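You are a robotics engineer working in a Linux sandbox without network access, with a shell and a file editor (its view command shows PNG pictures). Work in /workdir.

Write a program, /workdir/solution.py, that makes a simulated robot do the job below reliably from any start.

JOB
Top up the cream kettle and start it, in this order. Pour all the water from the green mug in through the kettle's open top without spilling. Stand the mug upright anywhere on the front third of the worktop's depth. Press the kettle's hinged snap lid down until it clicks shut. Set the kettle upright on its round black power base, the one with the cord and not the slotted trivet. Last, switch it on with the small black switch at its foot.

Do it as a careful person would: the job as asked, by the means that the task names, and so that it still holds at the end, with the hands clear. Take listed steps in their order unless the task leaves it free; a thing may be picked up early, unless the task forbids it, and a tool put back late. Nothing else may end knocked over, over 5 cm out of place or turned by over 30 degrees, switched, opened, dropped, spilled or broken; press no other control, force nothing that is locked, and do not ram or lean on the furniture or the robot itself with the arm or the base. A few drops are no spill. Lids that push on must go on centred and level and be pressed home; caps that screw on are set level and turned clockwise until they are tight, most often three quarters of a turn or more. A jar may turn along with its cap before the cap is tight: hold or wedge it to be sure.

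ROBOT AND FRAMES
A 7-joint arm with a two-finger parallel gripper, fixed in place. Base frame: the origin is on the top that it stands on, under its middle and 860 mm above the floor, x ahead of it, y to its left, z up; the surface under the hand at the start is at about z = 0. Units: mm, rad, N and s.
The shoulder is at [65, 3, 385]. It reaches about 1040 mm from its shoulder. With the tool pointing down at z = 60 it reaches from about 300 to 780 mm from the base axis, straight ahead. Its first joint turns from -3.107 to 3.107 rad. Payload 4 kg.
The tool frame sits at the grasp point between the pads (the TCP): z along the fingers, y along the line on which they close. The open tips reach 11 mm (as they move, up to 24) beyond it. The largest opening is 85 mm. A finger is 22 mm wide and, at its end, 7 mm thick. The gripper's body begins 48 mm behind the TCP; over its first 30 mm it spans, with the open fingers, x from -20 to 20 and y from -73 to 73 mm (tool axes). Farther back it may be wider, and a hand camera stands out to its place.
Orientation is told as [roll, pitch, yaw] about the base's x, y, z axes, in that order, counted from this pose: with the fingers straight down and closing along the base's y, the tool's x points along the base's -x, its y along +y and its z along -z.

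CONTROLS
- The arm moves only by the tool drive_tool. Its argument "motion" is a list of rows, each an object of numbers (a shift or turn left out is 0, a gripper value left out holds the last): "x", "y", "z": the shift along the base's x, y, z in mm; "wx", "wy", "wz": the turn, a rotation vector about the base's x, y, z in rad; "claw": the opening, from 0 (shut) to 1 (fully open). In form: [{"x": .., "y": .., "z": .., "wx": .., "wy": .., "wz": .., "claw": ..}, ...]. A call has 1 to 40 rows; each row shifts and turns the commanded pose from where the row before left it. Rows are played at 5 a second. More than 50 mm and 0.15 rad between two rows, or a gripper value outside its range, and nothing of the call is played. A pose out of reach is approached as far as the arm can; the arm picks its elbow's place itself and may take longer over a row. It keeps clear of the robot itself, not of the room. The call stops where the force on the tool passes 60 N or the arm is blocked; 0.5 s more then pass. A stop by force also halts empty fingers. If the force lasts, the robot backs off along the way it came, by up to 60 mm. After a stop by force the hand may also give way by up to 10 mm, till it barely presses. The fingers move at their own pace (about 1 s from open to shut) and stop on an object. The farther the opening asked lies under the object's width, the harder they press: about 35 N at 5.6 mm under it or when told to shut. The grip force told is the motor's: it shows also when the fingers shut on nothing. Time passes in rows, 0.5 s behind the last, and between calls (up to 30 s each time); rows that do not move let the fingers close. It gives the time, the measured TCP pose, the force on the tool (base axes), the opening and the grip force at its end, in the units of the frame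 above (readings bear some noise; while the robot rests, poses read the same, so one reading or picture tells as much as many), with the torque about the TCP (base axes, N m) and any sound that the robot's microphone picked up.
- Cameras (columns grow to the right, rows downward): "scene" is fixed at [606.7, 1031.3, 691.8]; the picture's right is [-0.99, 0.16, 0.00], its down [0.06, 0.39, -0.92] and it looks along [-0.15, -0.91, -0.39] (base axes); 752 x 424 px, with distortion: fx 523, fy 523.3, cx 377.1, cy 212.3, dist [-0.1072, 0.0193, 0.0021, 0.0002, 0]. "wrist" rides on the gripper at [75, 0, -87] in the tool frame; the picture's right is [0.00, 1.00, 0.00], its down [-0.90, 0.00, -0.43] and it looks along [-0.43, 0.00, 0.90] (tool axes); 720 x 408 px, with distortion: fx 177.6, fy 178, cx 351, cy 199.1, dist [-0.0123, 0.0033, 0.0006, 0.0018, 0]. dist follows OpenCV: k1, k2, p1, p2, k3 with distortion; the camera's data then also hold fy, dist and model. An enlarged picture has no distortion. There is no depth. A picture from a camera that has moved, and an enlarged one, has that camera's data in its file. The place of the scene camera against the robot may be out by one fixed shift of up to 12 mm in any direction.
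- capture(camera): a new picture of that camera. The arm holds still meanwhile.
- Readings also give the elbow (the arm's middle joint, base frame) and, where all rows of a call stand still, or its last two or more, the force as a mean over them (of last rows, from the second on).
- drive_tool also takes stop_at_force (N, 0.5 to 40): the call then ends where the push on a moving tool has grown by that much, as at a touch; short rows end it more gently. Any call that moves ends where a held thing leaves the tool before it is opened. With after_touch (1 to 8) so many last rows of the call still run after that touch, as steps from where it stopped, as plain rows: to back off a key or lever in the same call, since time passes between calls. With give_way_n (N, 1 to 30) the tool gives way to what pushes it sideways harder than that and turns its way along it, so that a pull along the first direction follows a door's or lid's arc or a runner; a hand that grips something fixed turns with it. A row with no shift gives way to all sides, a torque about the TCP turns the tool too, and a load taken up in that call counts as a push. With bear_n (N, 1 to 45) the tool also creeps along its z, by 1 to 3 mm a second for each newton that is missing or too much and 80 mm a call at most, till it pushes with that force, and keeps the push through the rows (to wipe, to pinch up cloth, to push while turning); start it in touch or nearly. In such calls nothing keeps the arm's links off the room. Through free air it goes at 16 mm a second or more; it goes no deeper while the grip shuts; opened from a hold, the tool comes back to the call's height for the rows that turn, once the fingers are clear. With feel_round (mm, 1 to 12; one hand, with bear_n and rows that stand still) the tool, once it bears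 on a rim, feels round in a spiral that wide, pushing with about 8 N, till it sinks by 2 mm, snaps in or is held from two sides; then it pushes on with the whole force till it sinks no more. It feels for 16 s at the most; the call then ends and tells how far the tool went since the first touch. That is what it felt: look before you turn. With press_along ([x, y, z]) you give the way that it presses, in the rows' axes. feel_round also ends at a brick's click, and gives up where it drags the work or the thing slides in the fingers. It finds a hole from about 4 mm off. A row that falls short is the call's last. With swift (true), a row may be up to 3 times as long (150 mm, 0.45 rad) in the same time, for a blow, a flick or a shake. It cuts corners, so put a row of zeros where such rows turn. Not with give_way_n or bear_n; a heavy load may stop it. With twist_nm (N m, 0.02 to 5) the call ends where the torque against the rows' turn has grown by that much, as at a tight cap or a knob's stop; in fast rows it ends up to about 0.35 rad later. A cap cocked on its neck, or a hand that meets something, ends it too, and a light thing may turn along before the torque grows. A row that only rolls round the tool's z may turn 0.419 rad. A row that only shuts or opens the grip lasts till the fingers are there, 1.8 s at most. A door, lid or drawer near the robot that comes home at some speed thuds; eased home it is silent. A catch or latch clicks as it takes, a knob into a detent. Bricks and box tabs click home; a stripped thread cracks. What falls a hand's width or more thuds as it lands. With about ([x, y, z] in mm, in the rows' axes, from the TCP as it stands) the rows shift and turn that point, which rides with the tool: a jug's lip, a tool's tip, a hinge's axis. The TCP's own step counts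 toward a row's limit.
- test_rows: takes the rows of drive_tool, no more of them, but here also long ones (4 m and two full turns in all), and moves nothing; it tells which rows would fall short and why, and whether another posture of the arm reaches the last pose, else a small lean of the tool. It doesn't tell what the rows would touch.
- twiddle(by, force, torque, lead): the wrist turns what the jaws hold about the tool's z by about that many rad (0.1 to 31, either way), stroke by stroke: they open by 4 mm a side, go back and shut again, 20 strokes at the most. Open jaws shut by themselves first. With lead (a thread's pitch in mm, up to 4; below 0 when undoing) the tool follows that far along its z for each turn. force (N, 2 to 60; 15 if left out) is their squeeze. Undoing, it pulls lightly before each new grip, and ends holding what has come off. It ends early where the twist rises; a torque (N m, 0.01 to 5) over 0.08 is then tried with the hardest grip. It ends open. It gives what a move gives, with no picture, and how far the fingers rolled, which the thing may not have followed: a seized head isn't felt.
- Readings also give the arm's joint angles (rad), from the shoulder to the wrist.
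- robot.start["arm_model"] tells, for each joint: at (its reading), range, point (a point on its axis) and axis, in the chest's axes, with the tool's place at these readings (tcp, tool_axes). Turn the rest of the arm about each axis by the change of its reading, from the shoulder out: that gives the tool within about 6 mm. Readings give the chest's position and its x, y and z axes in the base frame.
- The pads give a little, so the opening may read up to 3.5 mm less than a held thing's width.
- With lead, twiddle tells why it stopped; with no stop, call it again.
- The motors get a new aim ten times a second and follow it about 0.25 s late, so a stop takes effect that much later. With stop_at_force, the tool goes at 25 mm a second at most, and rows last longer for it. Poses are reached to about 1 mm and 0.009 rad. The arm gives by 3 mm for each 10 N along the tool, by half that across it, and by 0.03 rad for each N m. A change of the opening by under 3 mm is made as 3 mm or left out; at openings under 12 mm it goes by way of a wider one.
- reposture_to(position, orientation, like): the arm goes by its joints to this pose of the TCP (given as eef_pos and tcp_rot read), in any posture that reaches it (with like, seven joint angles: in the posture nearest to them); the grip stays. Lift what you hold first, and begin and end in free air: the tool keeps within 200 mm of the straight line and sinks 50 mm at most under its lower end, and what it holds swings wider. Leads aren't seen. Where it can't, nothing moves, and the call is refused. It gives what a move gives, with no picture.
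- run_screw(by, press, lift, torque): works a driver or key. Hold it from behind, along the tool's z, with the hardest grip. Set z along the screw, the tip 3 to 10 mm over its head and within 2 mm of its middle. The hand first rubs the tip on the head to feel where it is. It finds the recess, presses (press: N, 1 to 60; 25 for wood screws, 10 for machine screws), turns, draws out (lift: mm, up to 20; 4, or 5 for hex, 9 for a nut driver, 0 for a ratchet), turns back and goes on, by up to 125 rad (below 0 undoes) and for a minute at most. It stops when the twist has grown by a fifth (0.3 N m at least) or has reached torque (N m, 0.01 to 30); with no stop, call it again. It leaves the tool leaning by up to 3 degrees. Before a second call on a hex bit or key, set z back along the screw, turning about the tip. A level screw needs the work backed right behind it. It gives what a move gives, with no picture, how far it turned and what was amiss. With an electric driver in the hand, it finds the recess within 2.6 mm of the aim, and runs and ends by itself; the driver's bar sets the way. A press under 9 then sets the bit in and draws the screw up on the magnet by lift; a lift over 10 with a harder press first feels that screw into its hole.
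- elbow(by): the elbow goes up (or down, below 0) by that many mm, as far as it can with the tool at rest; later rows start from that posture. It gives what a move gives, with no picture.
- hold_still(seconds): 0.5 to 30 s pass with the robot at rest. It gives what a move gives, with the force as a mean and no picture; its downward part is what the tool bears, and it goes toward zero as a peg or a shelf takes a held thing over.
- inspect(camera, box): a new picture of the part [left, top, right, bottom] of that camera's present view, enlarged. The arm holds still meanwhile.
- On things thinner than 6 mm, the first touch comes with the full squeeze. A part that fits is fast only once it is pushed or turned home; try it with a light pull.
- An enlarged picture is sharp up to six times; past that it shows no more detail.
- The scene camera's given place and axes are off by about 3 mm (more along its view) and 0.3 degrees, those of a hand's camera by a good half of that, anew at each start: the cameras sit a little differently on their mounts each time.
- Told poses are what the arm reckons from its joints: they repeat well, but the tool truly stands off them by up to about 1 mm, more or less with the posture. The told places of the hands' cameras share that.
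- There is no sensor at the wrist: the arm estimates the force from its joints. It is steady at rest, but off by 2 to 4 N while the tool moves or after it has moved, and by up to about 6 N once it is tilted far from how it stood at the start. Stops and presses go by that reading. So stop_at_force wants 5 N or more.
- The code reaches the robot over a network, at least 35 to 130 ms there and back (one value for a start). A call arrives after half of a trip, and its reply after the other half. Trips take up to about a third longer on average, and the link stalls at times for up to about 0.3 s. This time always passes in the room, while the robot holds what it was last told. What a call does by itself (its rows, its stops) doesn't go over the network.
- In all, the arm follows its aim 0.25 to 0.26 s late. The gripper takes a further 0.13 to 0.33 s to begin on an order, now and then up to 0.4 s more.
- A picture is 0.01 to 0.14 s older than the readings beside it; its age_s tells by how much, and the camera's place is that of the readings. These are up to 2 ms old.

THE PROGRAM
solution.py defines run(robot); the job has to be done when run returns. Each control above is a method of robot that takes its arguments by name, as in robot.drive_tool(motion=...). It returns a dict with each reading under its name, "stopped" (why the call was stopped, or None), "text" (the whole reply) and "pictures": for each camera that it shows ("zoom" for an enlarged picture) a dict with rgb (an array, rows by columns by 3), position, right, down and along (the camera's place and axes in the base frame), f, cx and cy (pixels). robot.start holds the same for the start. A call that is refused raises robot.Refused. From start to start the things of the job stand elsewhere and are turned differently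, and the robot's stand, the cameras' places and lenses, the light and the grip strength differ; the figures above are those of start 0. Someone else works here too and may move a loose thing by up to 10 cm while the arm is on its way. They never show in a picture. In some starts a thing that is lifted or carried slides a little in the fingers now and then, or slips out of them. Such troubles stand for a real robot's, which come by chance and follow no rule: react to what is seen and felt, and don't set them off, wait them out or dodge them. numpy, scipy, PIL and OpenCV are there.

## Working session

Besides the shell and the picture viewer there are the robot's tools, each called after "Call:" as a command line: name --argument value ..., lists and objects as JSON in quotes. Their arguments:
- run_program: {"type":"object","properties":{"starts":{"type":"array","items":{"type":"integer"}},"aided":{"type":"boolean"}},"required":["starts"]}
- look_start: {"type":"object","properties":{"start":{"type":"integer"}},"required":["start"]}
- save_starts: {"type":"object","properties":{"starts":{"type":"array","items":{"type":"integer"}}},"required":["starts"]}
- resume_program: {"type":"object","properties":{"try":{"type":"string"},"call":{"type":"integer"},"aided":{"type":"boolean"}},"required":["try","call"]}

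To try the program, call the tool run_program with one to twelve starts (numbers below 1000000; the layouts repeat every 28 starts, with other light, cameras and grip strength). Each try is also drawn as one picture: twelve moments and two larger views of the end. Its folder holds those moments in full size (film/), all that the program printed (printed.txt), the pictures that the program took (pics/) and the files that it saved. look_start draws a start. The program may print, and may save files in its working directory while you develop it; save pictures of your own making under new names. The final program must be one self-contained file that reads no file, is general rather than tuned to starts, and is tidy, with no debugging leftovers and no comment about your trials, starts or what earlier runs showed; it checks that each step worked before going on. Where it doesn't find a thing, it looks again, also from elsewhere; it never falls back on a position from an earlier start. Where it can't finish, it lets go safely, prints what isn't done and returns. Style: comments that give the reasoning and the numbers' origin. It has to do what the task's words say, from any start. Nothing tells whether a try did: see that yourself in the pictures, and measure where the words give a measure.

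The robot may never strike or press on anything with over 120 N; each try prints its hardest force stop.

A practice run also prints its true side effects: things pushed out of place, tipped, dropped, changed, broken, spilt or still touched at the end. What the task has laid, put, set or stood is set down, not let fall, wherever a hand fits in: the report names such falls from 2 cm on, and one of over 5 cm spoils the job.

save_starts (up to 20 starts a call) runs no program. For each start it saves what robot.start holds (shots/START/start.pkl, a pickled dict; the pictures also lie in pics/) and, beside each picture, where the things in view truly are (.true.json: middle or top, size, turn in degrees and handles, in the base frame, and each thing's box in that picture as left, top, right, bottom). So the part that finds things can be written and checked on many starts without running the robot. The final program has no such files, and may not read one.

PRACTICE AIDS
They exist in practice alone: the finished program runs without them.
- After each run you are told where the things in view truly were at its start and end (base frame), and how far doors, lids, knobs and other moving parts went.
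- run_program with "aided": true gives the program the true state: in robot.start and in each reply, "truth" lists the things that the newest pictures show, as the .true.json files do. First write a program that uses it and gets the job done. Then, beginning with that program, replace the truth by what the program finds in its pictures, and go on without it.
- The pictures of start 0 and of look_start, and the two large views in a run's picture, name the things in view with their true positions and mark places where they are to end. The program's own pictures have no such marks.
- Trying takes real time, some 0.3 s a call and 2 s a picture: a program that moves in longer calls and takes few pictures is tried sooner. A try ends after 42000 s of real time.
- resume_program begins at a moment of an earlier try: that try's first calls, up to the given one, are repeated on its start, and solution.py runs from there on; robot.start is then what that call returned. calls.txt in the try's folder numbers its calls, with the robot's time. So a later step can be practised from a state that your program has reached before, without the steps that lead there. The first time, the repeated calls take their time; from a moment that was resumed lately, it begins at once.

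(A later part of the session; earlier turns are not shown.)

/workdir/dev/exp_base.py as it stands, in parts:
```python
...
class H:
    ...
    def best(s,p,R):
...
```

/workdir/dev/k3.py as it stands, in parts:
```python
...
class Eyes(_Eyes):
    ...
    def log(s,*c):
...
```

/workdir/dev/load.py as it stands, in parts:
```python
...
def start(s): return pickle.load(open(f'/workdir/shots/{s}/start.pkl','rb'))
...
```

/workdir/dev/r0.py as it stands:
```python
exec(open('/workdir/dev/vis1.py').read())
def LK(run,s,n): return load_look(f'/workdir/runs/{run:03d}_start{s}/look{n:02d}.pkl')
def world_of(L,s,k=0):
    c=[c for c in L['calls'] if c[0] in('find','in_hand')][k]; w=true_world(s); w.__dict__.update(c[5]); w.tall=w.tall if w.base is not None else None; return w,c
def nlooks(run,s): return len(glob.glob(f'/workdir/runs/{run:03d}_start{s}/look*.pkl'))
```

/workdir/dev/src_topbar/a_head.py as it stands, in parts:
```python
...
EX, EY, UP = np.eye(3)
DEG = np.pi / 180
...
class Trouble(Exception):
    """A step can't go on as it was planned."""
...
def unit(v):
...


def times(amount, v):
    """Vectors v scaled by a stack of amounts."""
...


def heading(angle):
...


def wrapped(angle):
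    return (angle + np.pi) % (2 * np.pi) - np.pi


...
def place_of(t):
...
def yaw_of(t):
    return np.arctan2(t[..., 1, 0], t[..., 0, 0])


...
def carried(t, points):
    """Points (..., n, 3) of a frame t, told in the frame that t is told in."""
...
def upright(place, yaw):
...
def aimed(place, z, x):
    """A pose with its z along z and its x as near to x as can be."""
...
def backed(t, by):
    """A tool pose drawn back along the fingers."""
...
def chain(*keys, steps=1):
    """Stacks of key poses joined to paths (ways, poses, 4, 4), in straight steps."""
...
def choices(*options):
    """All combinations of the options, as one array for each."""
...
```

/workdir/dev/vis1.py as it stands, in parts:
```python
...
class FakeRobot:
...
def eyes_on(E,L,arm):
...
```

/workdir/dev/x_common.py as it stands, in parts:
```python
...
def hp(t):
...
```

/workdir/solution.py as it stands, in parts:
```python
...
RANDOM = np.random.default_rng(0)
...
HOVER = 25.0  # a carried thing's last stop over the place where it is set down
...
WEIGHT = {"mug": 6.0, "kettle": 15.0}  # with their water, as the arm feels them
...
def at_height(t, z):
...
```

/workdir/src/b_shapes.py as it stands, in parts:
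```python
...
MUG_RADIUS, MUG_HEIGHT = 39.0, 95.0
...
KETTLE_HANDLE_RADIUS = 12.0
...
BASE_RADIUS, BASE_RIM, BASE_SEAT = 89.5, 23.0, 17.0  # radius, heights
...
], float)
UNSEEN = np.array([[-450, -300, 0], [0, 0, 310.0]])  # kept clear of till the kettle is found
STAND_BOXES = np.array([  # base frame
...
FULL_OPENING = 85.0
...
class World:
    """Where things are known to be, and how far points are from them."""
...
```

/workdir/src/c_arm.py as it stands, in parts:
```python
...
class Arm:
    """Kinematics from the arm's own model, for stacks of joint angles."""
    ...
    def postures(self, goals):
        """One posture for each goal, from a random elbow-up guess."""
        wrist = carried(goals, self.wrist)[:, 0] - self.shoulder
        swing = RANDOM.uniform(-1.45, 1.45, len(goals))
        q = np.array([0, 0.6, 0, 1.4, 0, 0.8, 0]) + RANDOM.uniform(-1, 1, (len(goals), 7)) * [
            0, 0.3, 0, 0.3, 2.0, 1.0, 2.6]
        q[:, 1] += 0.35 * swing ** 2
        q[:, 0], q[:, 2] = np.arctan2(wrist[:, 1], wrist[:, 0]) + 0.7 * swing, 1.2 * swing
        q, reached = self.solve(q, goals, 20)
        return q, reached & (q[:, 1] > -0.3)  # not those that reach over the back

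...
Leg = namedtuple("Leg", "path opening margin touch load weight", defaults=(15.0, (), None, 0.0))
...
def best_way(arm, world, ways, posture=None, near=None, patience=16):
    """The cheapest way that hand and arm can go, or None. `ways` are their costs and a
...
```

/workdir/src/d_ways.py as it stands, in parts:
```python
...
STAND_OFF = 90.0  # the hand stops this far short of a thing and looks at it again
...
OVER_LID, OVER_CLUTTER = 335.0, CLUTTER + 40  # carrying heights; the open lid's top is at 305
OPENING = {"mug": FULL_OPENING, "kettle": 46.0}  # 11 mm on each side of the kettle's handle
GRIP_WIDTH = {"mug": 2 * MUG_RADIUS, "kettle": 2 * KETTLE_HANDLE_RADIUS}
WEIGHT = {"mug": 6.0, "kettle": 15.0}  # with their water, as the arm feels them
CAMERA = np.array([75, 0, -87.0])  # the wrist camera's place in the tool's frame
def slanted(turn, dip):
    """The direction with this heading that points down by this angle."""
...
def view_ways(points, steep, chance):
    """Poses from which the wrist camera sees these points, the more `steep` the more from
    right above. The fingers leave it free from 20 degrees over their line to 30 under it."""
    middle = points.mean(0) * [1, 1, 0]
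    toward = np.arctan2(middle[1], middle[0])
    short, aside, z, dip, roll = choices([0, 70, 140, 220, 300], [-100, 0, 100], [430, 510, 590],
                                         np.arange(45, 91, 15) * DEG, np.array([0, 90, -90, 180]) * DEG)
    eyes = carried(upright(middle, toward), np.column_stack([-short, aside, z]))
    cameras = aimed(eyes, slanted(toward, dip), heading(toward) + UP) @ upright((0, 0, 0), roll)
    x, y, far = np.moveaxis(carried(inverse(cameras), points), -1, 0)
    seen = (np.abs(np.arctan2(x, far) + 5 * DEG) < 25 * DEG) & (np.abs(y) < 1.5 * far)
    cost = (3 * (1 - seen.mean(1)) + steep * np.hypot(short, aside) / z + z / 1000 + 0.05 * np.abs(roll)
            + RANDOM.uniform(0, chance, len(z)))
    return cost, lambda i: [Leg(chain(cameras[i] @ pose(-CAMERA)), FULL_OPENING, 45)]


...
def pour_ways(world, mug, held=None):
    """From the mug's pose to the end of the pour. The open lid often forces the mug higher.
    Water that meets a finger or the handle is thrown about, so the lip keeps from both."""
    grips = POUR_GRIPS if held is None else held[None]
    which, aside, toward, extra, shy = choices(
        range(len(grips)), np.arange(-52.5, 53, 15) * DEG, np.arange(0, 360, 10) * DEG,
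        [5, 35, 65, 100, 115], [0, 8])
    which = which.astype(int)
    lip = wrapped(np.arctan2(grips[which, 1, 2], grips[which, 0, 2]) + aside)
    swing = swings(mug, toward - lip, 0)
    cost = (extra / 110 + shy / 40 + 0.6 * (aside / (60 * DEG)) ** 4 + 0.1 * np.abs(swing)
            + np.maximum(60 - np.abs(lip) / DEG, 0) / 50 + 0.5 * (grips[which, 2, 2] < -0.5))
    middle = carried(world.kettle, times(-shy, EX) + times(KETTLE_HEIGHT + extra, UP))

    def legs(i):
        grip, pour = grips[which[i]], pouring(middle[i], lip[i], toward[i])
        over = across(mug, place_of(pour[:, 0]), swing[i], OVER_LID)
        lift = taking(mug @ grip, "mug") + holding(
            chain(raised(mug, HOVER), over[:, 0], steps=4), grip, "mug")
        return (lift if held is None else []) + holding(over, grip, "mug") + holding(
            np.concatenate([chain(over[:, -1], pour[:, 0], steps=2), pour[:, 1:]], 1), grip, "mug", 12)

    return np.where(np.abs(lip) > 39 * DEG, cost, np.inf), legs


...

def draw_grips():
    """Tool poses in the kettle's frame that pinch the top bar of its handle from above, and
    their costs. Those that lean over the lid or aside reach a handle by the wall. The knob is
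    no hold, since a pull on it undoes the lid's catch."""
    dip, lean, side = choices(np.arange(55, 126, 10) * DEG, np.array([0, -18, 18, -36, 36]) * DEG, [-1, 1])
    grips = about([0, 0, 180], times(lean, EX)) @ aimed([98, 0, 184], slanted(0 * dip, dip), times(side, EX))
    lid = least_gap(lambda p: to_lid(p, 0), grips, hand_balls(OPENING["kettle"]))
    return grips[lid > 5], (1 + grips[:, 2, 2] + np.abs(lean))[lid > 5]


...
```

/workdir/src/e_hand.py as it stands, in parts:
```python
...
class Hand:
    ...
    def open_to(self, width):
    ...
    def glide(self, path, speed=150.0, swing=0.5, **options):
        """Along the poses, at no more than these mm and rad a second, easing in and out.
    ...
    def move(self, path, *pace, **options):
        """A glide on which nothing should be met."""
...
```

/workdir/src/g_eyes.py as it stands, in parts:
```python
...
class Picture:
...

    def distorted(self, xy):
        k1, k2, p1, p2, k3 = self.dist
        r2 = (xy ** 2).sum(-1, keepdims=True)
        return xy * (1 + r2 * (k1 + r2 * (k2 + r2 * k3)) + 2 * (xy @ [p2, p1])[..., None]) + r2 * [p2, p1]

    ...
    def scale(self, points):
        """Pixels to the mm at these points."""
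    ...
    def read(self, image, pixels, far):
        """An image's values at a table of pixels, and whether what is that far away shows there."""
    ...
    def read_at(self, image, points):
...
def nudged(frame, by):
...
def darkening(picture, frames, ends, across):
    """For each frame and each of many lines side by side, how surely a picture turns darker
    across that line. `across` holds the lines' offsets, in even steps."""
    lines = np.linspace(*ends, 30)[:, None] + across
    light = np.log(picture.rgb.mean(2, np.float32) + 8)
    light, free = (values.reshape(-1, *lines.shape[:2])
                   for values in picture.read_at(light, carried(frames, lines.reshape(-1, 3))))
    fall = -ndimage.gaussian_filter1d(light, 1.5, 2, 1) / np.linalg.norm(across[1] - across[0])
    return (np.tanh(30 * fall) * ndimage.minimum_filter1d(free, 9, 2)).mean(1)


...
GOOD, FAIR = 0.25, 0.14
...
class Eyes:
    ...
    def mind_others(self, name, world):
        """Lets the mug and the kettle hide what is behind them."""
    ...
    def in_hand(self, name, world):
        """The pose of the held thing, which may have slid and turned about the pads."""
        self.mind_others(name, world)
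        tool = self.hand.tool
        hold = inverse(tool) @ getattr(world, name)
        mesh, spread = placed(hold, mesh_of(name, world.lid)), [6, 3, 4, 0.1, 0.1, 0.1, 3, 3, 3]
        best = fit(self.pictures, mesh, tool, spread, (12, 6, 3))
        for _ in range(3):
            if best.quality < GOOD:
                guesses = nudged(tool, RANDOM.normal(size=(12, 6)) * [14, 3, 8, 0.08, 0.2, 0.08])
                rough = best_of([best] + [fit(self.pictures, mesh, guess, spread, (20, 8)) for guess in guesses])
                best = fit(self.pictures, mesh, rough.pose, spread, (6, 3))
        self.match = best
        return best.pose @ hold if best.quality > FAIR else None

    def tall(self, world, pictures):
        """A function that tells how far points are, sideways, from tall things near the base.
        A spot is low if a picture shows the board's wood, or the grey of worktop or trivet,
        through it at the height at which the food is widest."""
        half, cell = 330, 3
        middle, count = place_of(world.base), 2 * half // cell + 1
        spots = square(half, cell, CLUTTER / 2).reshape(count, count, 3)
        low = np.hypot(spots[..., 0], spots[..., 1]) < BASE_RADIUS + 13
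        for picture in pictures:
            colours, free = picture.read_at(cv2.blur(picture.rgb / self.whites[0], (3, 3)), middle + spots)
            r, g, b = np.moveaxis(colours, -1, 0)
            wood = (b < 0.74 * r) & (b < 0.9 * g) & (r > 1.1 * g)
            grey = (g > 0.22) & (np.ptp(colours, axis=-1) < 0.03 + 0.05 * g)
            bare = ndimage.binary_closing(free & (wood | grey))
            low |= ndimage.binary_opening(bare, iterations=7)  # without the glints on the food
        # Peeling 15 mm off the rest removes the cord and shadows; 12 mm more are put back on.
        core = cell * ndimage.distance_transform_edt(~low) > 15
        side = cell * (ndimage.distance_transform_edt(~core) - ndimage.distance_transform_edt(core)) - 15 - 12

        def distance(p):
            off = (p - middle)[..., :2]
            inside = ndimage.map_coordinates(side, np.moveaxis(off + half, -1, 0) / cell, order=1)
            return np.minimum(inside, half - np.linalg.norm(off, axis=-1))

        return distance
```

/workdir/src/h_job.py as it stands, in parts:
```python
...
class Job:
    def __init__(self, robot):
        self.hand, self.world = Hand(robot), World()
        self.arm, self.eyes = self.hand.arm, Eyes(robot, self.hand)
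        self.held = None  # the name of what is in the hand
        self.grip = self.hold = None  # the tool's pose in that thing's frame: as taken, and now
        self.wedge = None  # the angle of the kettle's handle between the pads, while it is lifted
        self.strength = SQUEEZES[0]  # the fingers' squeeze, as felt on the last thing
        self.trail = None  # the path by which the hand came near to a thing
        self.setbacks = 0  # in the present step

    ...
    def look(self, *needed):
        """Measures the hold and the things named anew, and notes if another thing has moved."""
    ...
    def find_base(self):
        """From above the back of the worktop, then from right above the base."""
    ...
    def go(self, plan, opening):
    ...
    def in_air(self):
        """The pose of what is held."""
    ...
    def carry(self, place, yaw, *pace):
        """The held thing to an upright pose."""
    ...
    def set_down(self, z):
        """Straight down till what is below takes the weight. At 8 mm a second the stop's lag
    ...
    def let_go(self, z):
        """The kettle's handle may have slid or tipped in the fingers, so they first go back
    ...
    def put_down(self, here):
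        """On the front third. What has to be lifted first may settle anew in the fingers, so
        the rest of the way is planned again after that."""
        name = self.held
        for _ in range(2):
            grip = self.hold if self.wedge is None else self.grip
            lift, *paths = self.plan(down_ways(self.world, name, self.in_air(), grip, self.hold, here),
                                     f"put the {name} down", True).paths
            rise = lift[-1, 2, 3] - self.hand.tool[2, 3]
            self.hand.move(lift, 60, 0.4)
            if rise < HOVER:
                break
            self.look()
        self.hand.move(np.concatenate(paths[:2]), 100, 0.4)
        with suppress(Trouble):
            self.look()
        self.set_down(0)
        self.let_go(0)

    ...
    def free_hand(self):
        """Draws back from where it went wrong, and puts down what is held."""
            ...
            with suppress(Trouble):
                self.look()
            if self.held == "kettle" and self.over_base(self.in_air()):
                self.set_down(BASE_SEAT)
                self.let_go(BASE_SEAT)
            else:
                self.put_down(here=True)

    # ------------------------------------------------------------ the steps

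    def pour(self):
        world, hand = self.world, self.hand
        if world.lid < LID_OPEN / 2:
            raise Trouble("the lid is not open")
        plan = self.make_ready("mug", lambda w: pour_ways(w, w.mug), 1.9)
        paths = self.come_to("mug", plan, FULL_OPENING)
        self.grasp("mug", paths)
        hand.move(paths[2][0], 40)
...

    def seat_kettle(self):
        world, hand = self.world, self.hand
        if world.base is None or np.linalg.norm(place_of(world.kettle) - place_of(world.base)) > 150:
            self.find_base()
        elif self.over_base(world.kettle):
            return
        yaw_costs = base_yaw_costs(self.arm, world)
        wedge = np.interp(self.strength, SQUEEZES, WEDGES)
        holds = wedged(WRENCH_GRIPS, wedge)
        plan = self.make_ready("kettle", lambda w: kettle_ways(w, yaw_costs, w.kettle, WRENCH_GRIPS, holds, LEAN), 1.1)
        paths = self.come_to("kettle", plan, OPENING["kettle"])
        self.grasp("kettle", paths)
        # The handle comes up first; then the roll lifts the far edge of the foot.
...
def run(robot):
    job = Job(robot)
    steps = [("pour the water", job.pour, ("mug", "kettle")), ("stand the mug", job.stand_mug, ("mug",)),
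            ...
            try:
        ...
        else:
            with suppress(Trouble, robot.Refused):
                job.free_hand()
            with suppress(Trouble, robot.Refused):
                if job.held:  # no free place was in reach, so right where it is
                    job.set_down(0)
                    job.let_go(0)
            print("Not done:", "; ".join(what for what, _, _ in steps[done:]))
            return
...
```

```bash
cd /workdir && cp -r src dev/src_v3 && python3 - <<'PY'
import re
def sub(f,a,b,n=1):
    s=open(f).read(); assert s.count(a)>=1,(f,a); open(f,'w').write(s.replace(a,b) if n==0 else s.replace(a,b,n))
sub('src/a_head.py','''def wrapped(angle):''','''def bearing(v):
    return np.arctan2(v[..., 1], v[..., 0])


def wrapped(angle):''')
sub('src/a_head.py','return np.arctan2(t[..., 1, 0], t[..., 0, 0])','return bearing(t[..., 0])')
sub('src/c_arm.py','np.arctan2(wrist[:, 1], wrist[:, 0])','bearing(wrist)')
sub('src/d_ways.py','np.arctan2(middle[1], middle[0])','bearing(middle)')
sub('src/d_ways.py','np.arctan2(grips[which, 1, 2], grips[which, 0, 2])','bearing(grips[which, :, 2])')
sub('src/b_shapes.py','''UNSEEN = ''','''PLUG = np.array([-296, -722, 127.0])  # where the base's cord leaves it
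UNSEEN = ''')
sub('src/d_ways.py','''def draw_grips():''','''def cord_ways(world, rim, plug):
    """To pinch a cord that runs from the base's far rim across it to the plug, and to lead it
    round the rim till it is 45 degrees from the plug. The base is drawn a little to that
    side, so the side away from the trivet is better."""
    lean, toward, flip, twist, side = choices(
        np.arange(18, 61, 6) * DEG, np.arange(0, 360, 10) * DEG, [-1, 1], [0, 0.15, 0.3, 0.4, 0.5], [-1, 1])
    middle, along, share = place_of(world.base), unit(plug - rim), np.linspace(0, 1, 9)
    first = rim + 50 * along - middle  # there it is high enough for the fingertips
    sweep = side * ((side * (bearing(plug - middle) - bearing(first))) % (2 * np.pi) - 45 * DEG)
    turns = bearing(first) + times(sweep, share)
    spots = (middle + times(np.interp(share, [0, 0.5, 1], [np.hypot(*first[:2]), 75, 80]), heading(turns))
             + times(np.interp(share, [0, 0.5, 1], [first[2], 45, 41]), UP))
    hands = backed(aimed((0, 0, 0), slanted(toward, np.pi / 2 - lean), times(flip, along)), 12)

    def legs(i):
        path = upright(spots[i], times(twist[i] * sweep[i], share)) @ hands[i, None]
        return [Leg(chain(backed(path[:, 0], STAND_OFF), path[:, 0], steps=2), OPENING["cord"], 3, ("top",)),
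                Leg(path, GRIP_WIDTH["cord"], 3, ("top",)),
                Leg(chain(path[:, -1], backed(path[:, -1], STAND_OFF), steps=2), CORD_FREE, 2, ("top",))]

    return lean ** 2 + (np.cos(turns[:, 4] - yaw_of(world.room)) < 0), legs


def draw_grips():''')
sub('src/d_ways.py','''OPENING = {"mug": FULL_OPENING, "kettle": 46.0}  # 11 mm on each side of the kettle's handle
GRIP_WIDTH = {"mug": 2 * MUG_RADIUS, "kettle": 2 * KETTLE_HANDLE_RADIUS}
''','''GRIP_WIDTH = {"mug": 2 * MUG_RADIUS, "kettle": 2 * KETTLE_HANDLE_RADIUS, "cord": 5.5}
OPENING = {"mug": FULL_OPENING, "kettle": 46.0, "cord": 26.0}  # 10 mm on each side, where there are
CORD_FREE = 18.0  # an opening that lets the cord go
''')
sub('src/g_eyes.py','''    def tall(self, world, pictures):''','''    def cord(self, world):
        """The ends of a cord that runs across the base to the plug, or None. From above it is
        a line 4 mm wide and over a tenth lighter than the base; grain gives a fiftieth."""
        picture, middle = self.pictures[0], place_of(world.base)
        plug = carried(world.room, PLUG[None])[0]
        turns = bearing(plug - middle) + np.arange(100, 260, 1.5) * DEG
        rims = middle + (BASE_RADIUS - 2) * heading(turns) + (BASE_RIM + 3) * UP
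        lines = np.linspace(rims, plug, 45, axis=1)[:, 2:27]
        beside = unit(np.cross(plug - rims, lines[:, 12] - picture.eye)) * 2.2 / picture.scale(lines[:, 12])
        (left, _), (light, free), (right, _) = (
            picture.read_at(picture.light(), lines + side * beside[:, None]) for side in (-1, 0, 1))
        ridge = self.score = np.median((light - np.maximum(left, right)) * free, 1)
        return (rims[ridge.argmax()], plug) if ridge.max() > 0.06 else None

    def tall(self, world, pictures):''')
sub('src/g_eyes.py','''    light = np.log(picture.rgb.mean(2, np.float32) + 8)
    light, free = (values.reshape(-1, *lines.shape[:2])
                   for values in picture.read_at(light, carried''','''    light, free = (values.reshape(-1, *lines.shape[:2])
                   for values in picture.read_at(picture.light(), carried''')
sub('src/g_eyes.py','''    def distorted(self, xy):''','''    def light(self):
        return np.log(self.rgb.mean(2, np.float32) + 8)

    def distorted(self, xy):''')
sub('src/h_job.py','''    def seat_kettle(self):
        world, hand = self.world, self.hand
        if world.base is None or np.linalg.norm(place_of(world.kettle) - place_of(world.base)) > 150:
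            self.find_base()
''','''    def clear_base(self):
        """A cord that lies across the base would keep the kettle off its seat."""
        hand = self.hand
        self.find_base()
        cord = self.eyes.cord(self.world)
        if cord:
            plan = self.plan(cord_ways(self.world, *cord), "take the cord off the base")
            self.go(plan, OPENING["cord"])
            self.trail, lead, away = plan.paths
            hand.move(self.trail, 25, stop_at_force=8)
            hand.open_to(0)
            if hand.width > GRIP_WIDTH["cord"] / 2:
                self.trail = None
                hand.glide(lead, 25, stop_at_force=8)
            hand.open_to(CORD_FREE)
            self.trail = None
            hand.move(backed(hand.tool, STAND_OFF), 60)
            self.find_base()
            if self.eyes.cord(self.world):
                raise Trouble("the cord still lies across the base")

    def seat_kettle(self):
        world, hand = self.world, self.hand
        if world.base is None or np.linalg.norm(place_of(world.kettle) - place_of(world.base)) > 150:
            self.clear_base()
''')
sub('src/h_job.py','''            self.trail, lead, away = plan.paths
''','''            self.trail = plan.paths[0]
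''')
sub('src/h_job.py','''                self.trail = None
                hand.glide(lead, 25''','''                hand.glide(plan.paths[1], 25''')
PY
cat dev/vis1.py | head -40; cat dev/load.py
```

```text
exec(open('/workdir/dev/vis0.py').read())
class FakeHand:
    def __init__(s,arm,L): s.arm=arm; s.tool=L['tool']; s.q=L['q']; s.width=L['width']
def true_white(p,W):
    P=Picture(p,128); pts=carried(W.room,choices(np.arange(-640,-30,20),np.arange(-230,-20,20),[0]).T); px=P.project(pts)[None]
    c=P.read(P.rgb,px,0)[0][0]; c=c[c.sum(1)>0]; c=c[np.argsort(c.sum(1))[len(c)//2:]]; return np.median(c,0)
def runs(pat):
    for d in sorted(glob.glob(pat)):
        s=int(d.split('start')[1]); arm=Arm(start(s%28)); W=true_world(s); fs=sorted(glob.glob(d+'/look*.pkl'))
        if not fs: continue
        L=load_look(fs[0]); white={c:true_white(L['pics'][c],W) for c in('wrist','scene')}
        yield s,arm,W,white,fs
def pics(L,arm,white):
    P=[Picture(L['pics'][c],white[c]) for c in('wrist','scene')]; B=robot_balls(FakeHand(arm,L))
    for p in P: p.hide(B)
    return P
def show(P,mesh=None,k=2,crop=True,maps=False):
    im=(np.clip(P.maps[...,[2,0,1]]*[.5,1,1],0,1)*255).astype(np.uint8) if maps else (255*(P.rgb[:,:,::-1]/255.)**.7).astype(np.uint8)
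    im=cv2.resize(im,None,fx=k,fy=k,interpolation=cv2.INTER_CUBIC); m=cv2.resize(np.uint8(P.cover<FAR),None,fx=k,fy=k,interpolation=cv2.INTER_NEAREST); im[(m>cv2.erode(m,None))]=(255,200,0)
    if mesh is not None:
        o=P.outline(mesh)
        if len(o.points)>3: fr=P.read_at(P.rgb,o.points[None])[1][0]; o=Outline(o.points[fr],o.across[fr],o.colours[fr],o.length)
        if len(o.points)<3: return im
        px=(P.project(o.points)+.5)*k-.5
        for p,c in zip(px,o.colours): cv2.circle(im,tuple(np.rint(p).astype(int)),1,[(0,255,0),(0,255,255),(255,0,255),(255,255,255)][c],-1)
        if crop: a=np.maximum(px.min(0)-30,0).astype(int); b=(px.max(0)+30).astype(int); im=im[a[1]:b[1],a[0]:b[0]]
    return im
mug_mesh=lambda:MUG_MESH
base_mesh=lambda:BASE_MESH
class FakeRobot:
    def capture(s,camera): return {'pictures':{camera:s.pics[camera]}}
def eyes_on(E,L,arm):
    E.hand=FakeHand(arm,L); E.robot.pics=L['pics']; E.look()
def start_look(s):
    st=start(s); return dict(pics=st['pictures'],tool=pose(st['eef_pos'],Rotation.from_euler('xyz',st['tcp_rot']).as_matrix()@FINGERS_DOWN),q=np.array(st['joint angles']),width=st['grip_width'])
def room_err(W,r):
    if r is None: return None
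    return np.r_[place_of(inverse(W.room)@r)[:2],wrapped(yaw_of(r)-yaw_of(W.room))/DEG].round(1)
import sys,glob,pickle,time,json; sys.path.insert(0,'/workdir/dev')
for _f in sorted(glob.glob('/workdir/src/?_*.py')): exec(compile(open(_f).read(),_f,'exec'))
import truth as TR
np.set_printoptions(precision=2,suppress=True,linewidth=170)
def true_pose(t,off):
    y=t['yaw']*DEG; p=np.array(t['centre'])-off*heading(y); p[2]=0; return upright(p,y)
def true_world(s):
    T=TR.things(s); c,U,V=TR.roomT(s); w=World()
    w.room=upright(c+8*U+9*V,np.arctan2(U[1],U[0])); w.mug=true_pose(T['mug'],19); w.kettle=true_pose(T['kettle'],31.33)
    b=np.array(T['kettle base']['top']); b[2]=0; w.base=upright(b,0)
    def tall(p):
        P=carried(inverse(w.room),p)*[1,1,0]
        d=np.minimum(to_line(P,np.array([[-330,-462,0],[-258,-453,0.]]))-47,to_line(P,np.array([[-330,-348,0],[-278,-358,0.]]))-47)
        d=np.minimum(d,np.minimum(to_line(P,np.array([[-410,-482,0],[-330,-462,0.]])),to_line(P,np.array([[-430,-320,0],[-330,-348,0.]])))-30)
        d=np.minimum(d,to_line(P,np.array([[-500,-450,0],[-505,-335,0.]]))-40)
        return np.minimum(d,330-np.linalg.norm((p-place_of(w.base))[...,:2],axis=-1))
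    w.tall=tall
    return w
def start(s): return pickle.load(open(f'/workdir/shots/{s}/start.pkl','rb'))
def hp(t): # heading and dip of the tool
    z=t[:3,2]; return round(np.arctan2(z[1],z[0])/DEG),round(-np.arcsin(z[2])/DEG)
def why(arm,w,ways,n=600):
    cost,f=ways; i=np.random.default_rng(0).choice(len(cost),min(n,len(cost)),replace=False); legs=f(i)
    for k,leg in enumerate(legs):
        re=arm.in_reach(leg.path)
        h=least_gap(lambda p:w.distance(p,leg.touch),leg.path,hand_balls(leg.opening))>leg.margin
        print(' leg',k,'reach',re.mean(0),'\n    hand',h.mean(0))
        if leg.load:
            parts,held,touch=leg.load
            print('    load',(least_gap(lambda p:w.distance(p,touch),leg.path@np.broadcast_to(held,(len(i),4,4))[:,None],parts)>leg.margin).mean(0))
    print(' all',(spare_room(arm,w,legs)>0).mean())
```

```bash
cd /workdir && export OMP_NUM_THREADS=1 OPENBLAS_NUM_THREADS=1 && sed -i 's/  # 10 mm on each side, where there are/  # some 10 mm beside a handle or cord/' src/d_ways.py && cat > dev/t26.py <<'EOF'
exec(open('/workdir/dev/r0.py').read())
import re
for d in sorted(glob.glob('/workdir/runs/038_*')+glob.glob('/workdir/runs/02[14]_*')):
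    run,s=map(int,re.findall(r'(\d+)_start(\d+)',d)[0]); arm=Arm(start(s%28)); ps=[]
    for n in range(1,nlooks(run,s)+1):
        L=LK(run,s,n)
        if 'find_base' in L['by'] and len(ps)<2:
            c=[c for c in L['calls'] if c[1]=='base'][0]
            E=Eyes(FakeRobot(),None); E.__dict__.update(L['state']); E.mounts=list(E.mounts); eyes_on(E,L,arm); ps.append(E.pictures[0])
            w=World(); w.__dict__.update(c[5]); w.base=c[4]; q=L['q']
    if len(ps)<2: continue
    E.mind_others('base',w)
    w.tall=E.tall(w,ps); cord=E.cord(w)
    print(s,s%28,'%.2f'%E.score.max(),end=' ')
    if cord:
        if run==38: w.kettle=upright([784,14,0],-36*DEG); w.mug=upright([398,-21,0],-159*DEG); w.lid=0
        t=time.time(); p=best_way(arm,w,cord_ways(w,*cord),near=q)
        print(place_of(w.base).round(),cord[0].round(),cord[1].round(),p and (round(p.cost,2),hp(p.paths[1][0]),hp(p.paths[1][-1]),place_of(p.paths[1][0]).round()),'%.1fs'%(time.time()-t),end='')
    print()
EOF
python3 dev/t26.py
```

```text
508 4 -0.01 
510 6 -0.01 
511 7 -0.00 
513 9 -0.01 
515 11 -0.01 
516 12 -0.00 
517 13 0.14 [ 702. -540.    0.] [ 755. -470.   26.] [ 646. -621.  127.] (np.float64(1.11), (-20, 48), (-60, 48), array([ 722., -503.,   59.])) 0.2s
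519 15 -0.00 
520 16 -0.01 
521 17 -0.01 
522 18 0.01 
530 26 -0.01 
535 3 -0.00 
538 6 -0.00 
546 14 -0.01 
550 18 -0.00 
552 20 0.01 
554 22 -0.01 
555 23 -0.01 
556 24 -0.01 
557 25 -0.00 
558 26 -0.01 
559 27 -0.01 
579 19 -0.01 
125 13 0.16 [ 702. -540.    0.] [ 755. -471.   26.] [ 644. -622.  127.] (np.float64(1.1), (-20, 48), (-60, 48), array([ 721., -503.,   59.])) 0.2s
153 13 0.11 [ 701. -541.    0.] [ 752. -470.   26.] [ 645. -620.  127.] (np.float64(1.11), (-20, 48), (-60, 48), array([ 719., -503.,   59.])) 0.3s
181 13 0.20 [ 701. -540.    0.] [ 752. -469.   26.] [ 649. -621.  127.] (np.float64(1.1), (-20, 48), (-59, 48), array([ 720., -503.,   59.])) 0.3s
41 13 0.10 [ 701. -541.    0.] [ 752. -469.   26.] [ 648. -619.  127.] (np.float64(1.18), (-20, 48), (-60, 48), array([ 719., -503.,   59.])) 0.3s
69 13 0.17 [ 702. -542.    0.] [ 753. -471.   26.] [ 650. -617.  127.] (np.float64(1.2), (-20, 42), (-73, 42), array([ 720., -504.,   59.])) 0.3s
```

```bash
cd /workdir && export OMP_NUM_THREADS=1 OPENBLAS_NUM_THREADS=1 && python3 - <<'PY'
def sub(f,a,b):
    s=open(f).read(); assert s.count(a)==1,(f,a,s.count(a)); open(f,'w').write(s.replace(a,b))
sub('src/h_job.py','''        self.hand.move(np.concatenate(paths[:2]), 100, 0.4)
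        with suppress(Trouble):
            self.look()
        self.set_down(0)
''','''        self.hand.move(paths[0], 100, 0.4)
        with suppress(Trouble):  # what is not seen has to feel its way down from here
            self.look()
            thing = self.in_air()
            if thing[2, 3] > 2 * HOVER:
                self.carry(place_of(at_height(thing, HOVER)), yaw_of(thing), 100, 0.4)
                self.look()
        self.set_down(0)
''')
sub('src/h_job.py','''    # ------------------------------------------------------------ the steps
''','''    def give_up(self):
        """If no free place is in reach, what is held is lowered till it rests, right where it is."""
        try:
            self.free_hand()
        except Trouble:
            if self.held:
                self.hand.glide(at_height(self.hand.tool, 0), 12, stop_at_force=WEIGHT[self.held] + 3)
                self.let_go(max(self.in_air()[2, 3], 0))

    # ------------------------------------------------------------ the steps
''')
sub('src/h_job.py','''            with suppress(Trouble, robot.Refused):
                job.free_hand()
            with suppress(Trouble, robot.Refused):
                if job.held:  # no free place was in reach, so right where it is
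                    job.set_down(0)
                    job.let_go(0)
''','''            with suppress(Trouble, robot.Refused):
                job.give_up()
''')
sub('src/g_eyes.py','''        for _ in range(3):
            if best.quality < GOOD:
                guesses = nudged(tool, RANDOM.normal(size=(12, 6)) * [14, 3, 8, 0.08, 0.2, 0.08])
''','''        for turn in (0.08, 0.15, 0.3):
            if best.quality < GOOD:
                guesses = nudged(tool, RANDOM.normal(size=(12, 6)) * [14, 3, 8, turn, 0.15 + turn, turn])
''')
PY
dev/mk.sh log.py; python3 -c "import ast;ast.parse(open('solution.py').read())"; cat dev/summ.py; cat dev/pr.sh
```

```text
import json,pickle,numpy as np
for s in range(28):
    d=pickle.load(open(f'shots/{s}/start.pkl','rb'))
    T={}
    for c in ('wrist','scene'):
        for t in json.load(open(f'shots/{s}/pics/000_{c}.true.json'))['things']: T[t['name']]=t
    print('---',s,d['eef_pos'],d['tcp_rot'],d['joint angles'],d['pictures']['scene']['position'],d['pictures']['scene']['f'],d['pictures']['wrist']['f'], d['arm_model']['point'][0])
    for n,t in T.items():
        print('   ',n,{k:v for k,v in t.items() if k not in('name','box','moves','tilt')})
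#!/bin/bash
for n in "$@"; do d=$(ls -d /workdir/runs/$n*); echo "== $d"; cut -c1-220 $d/printed.txt; done
```

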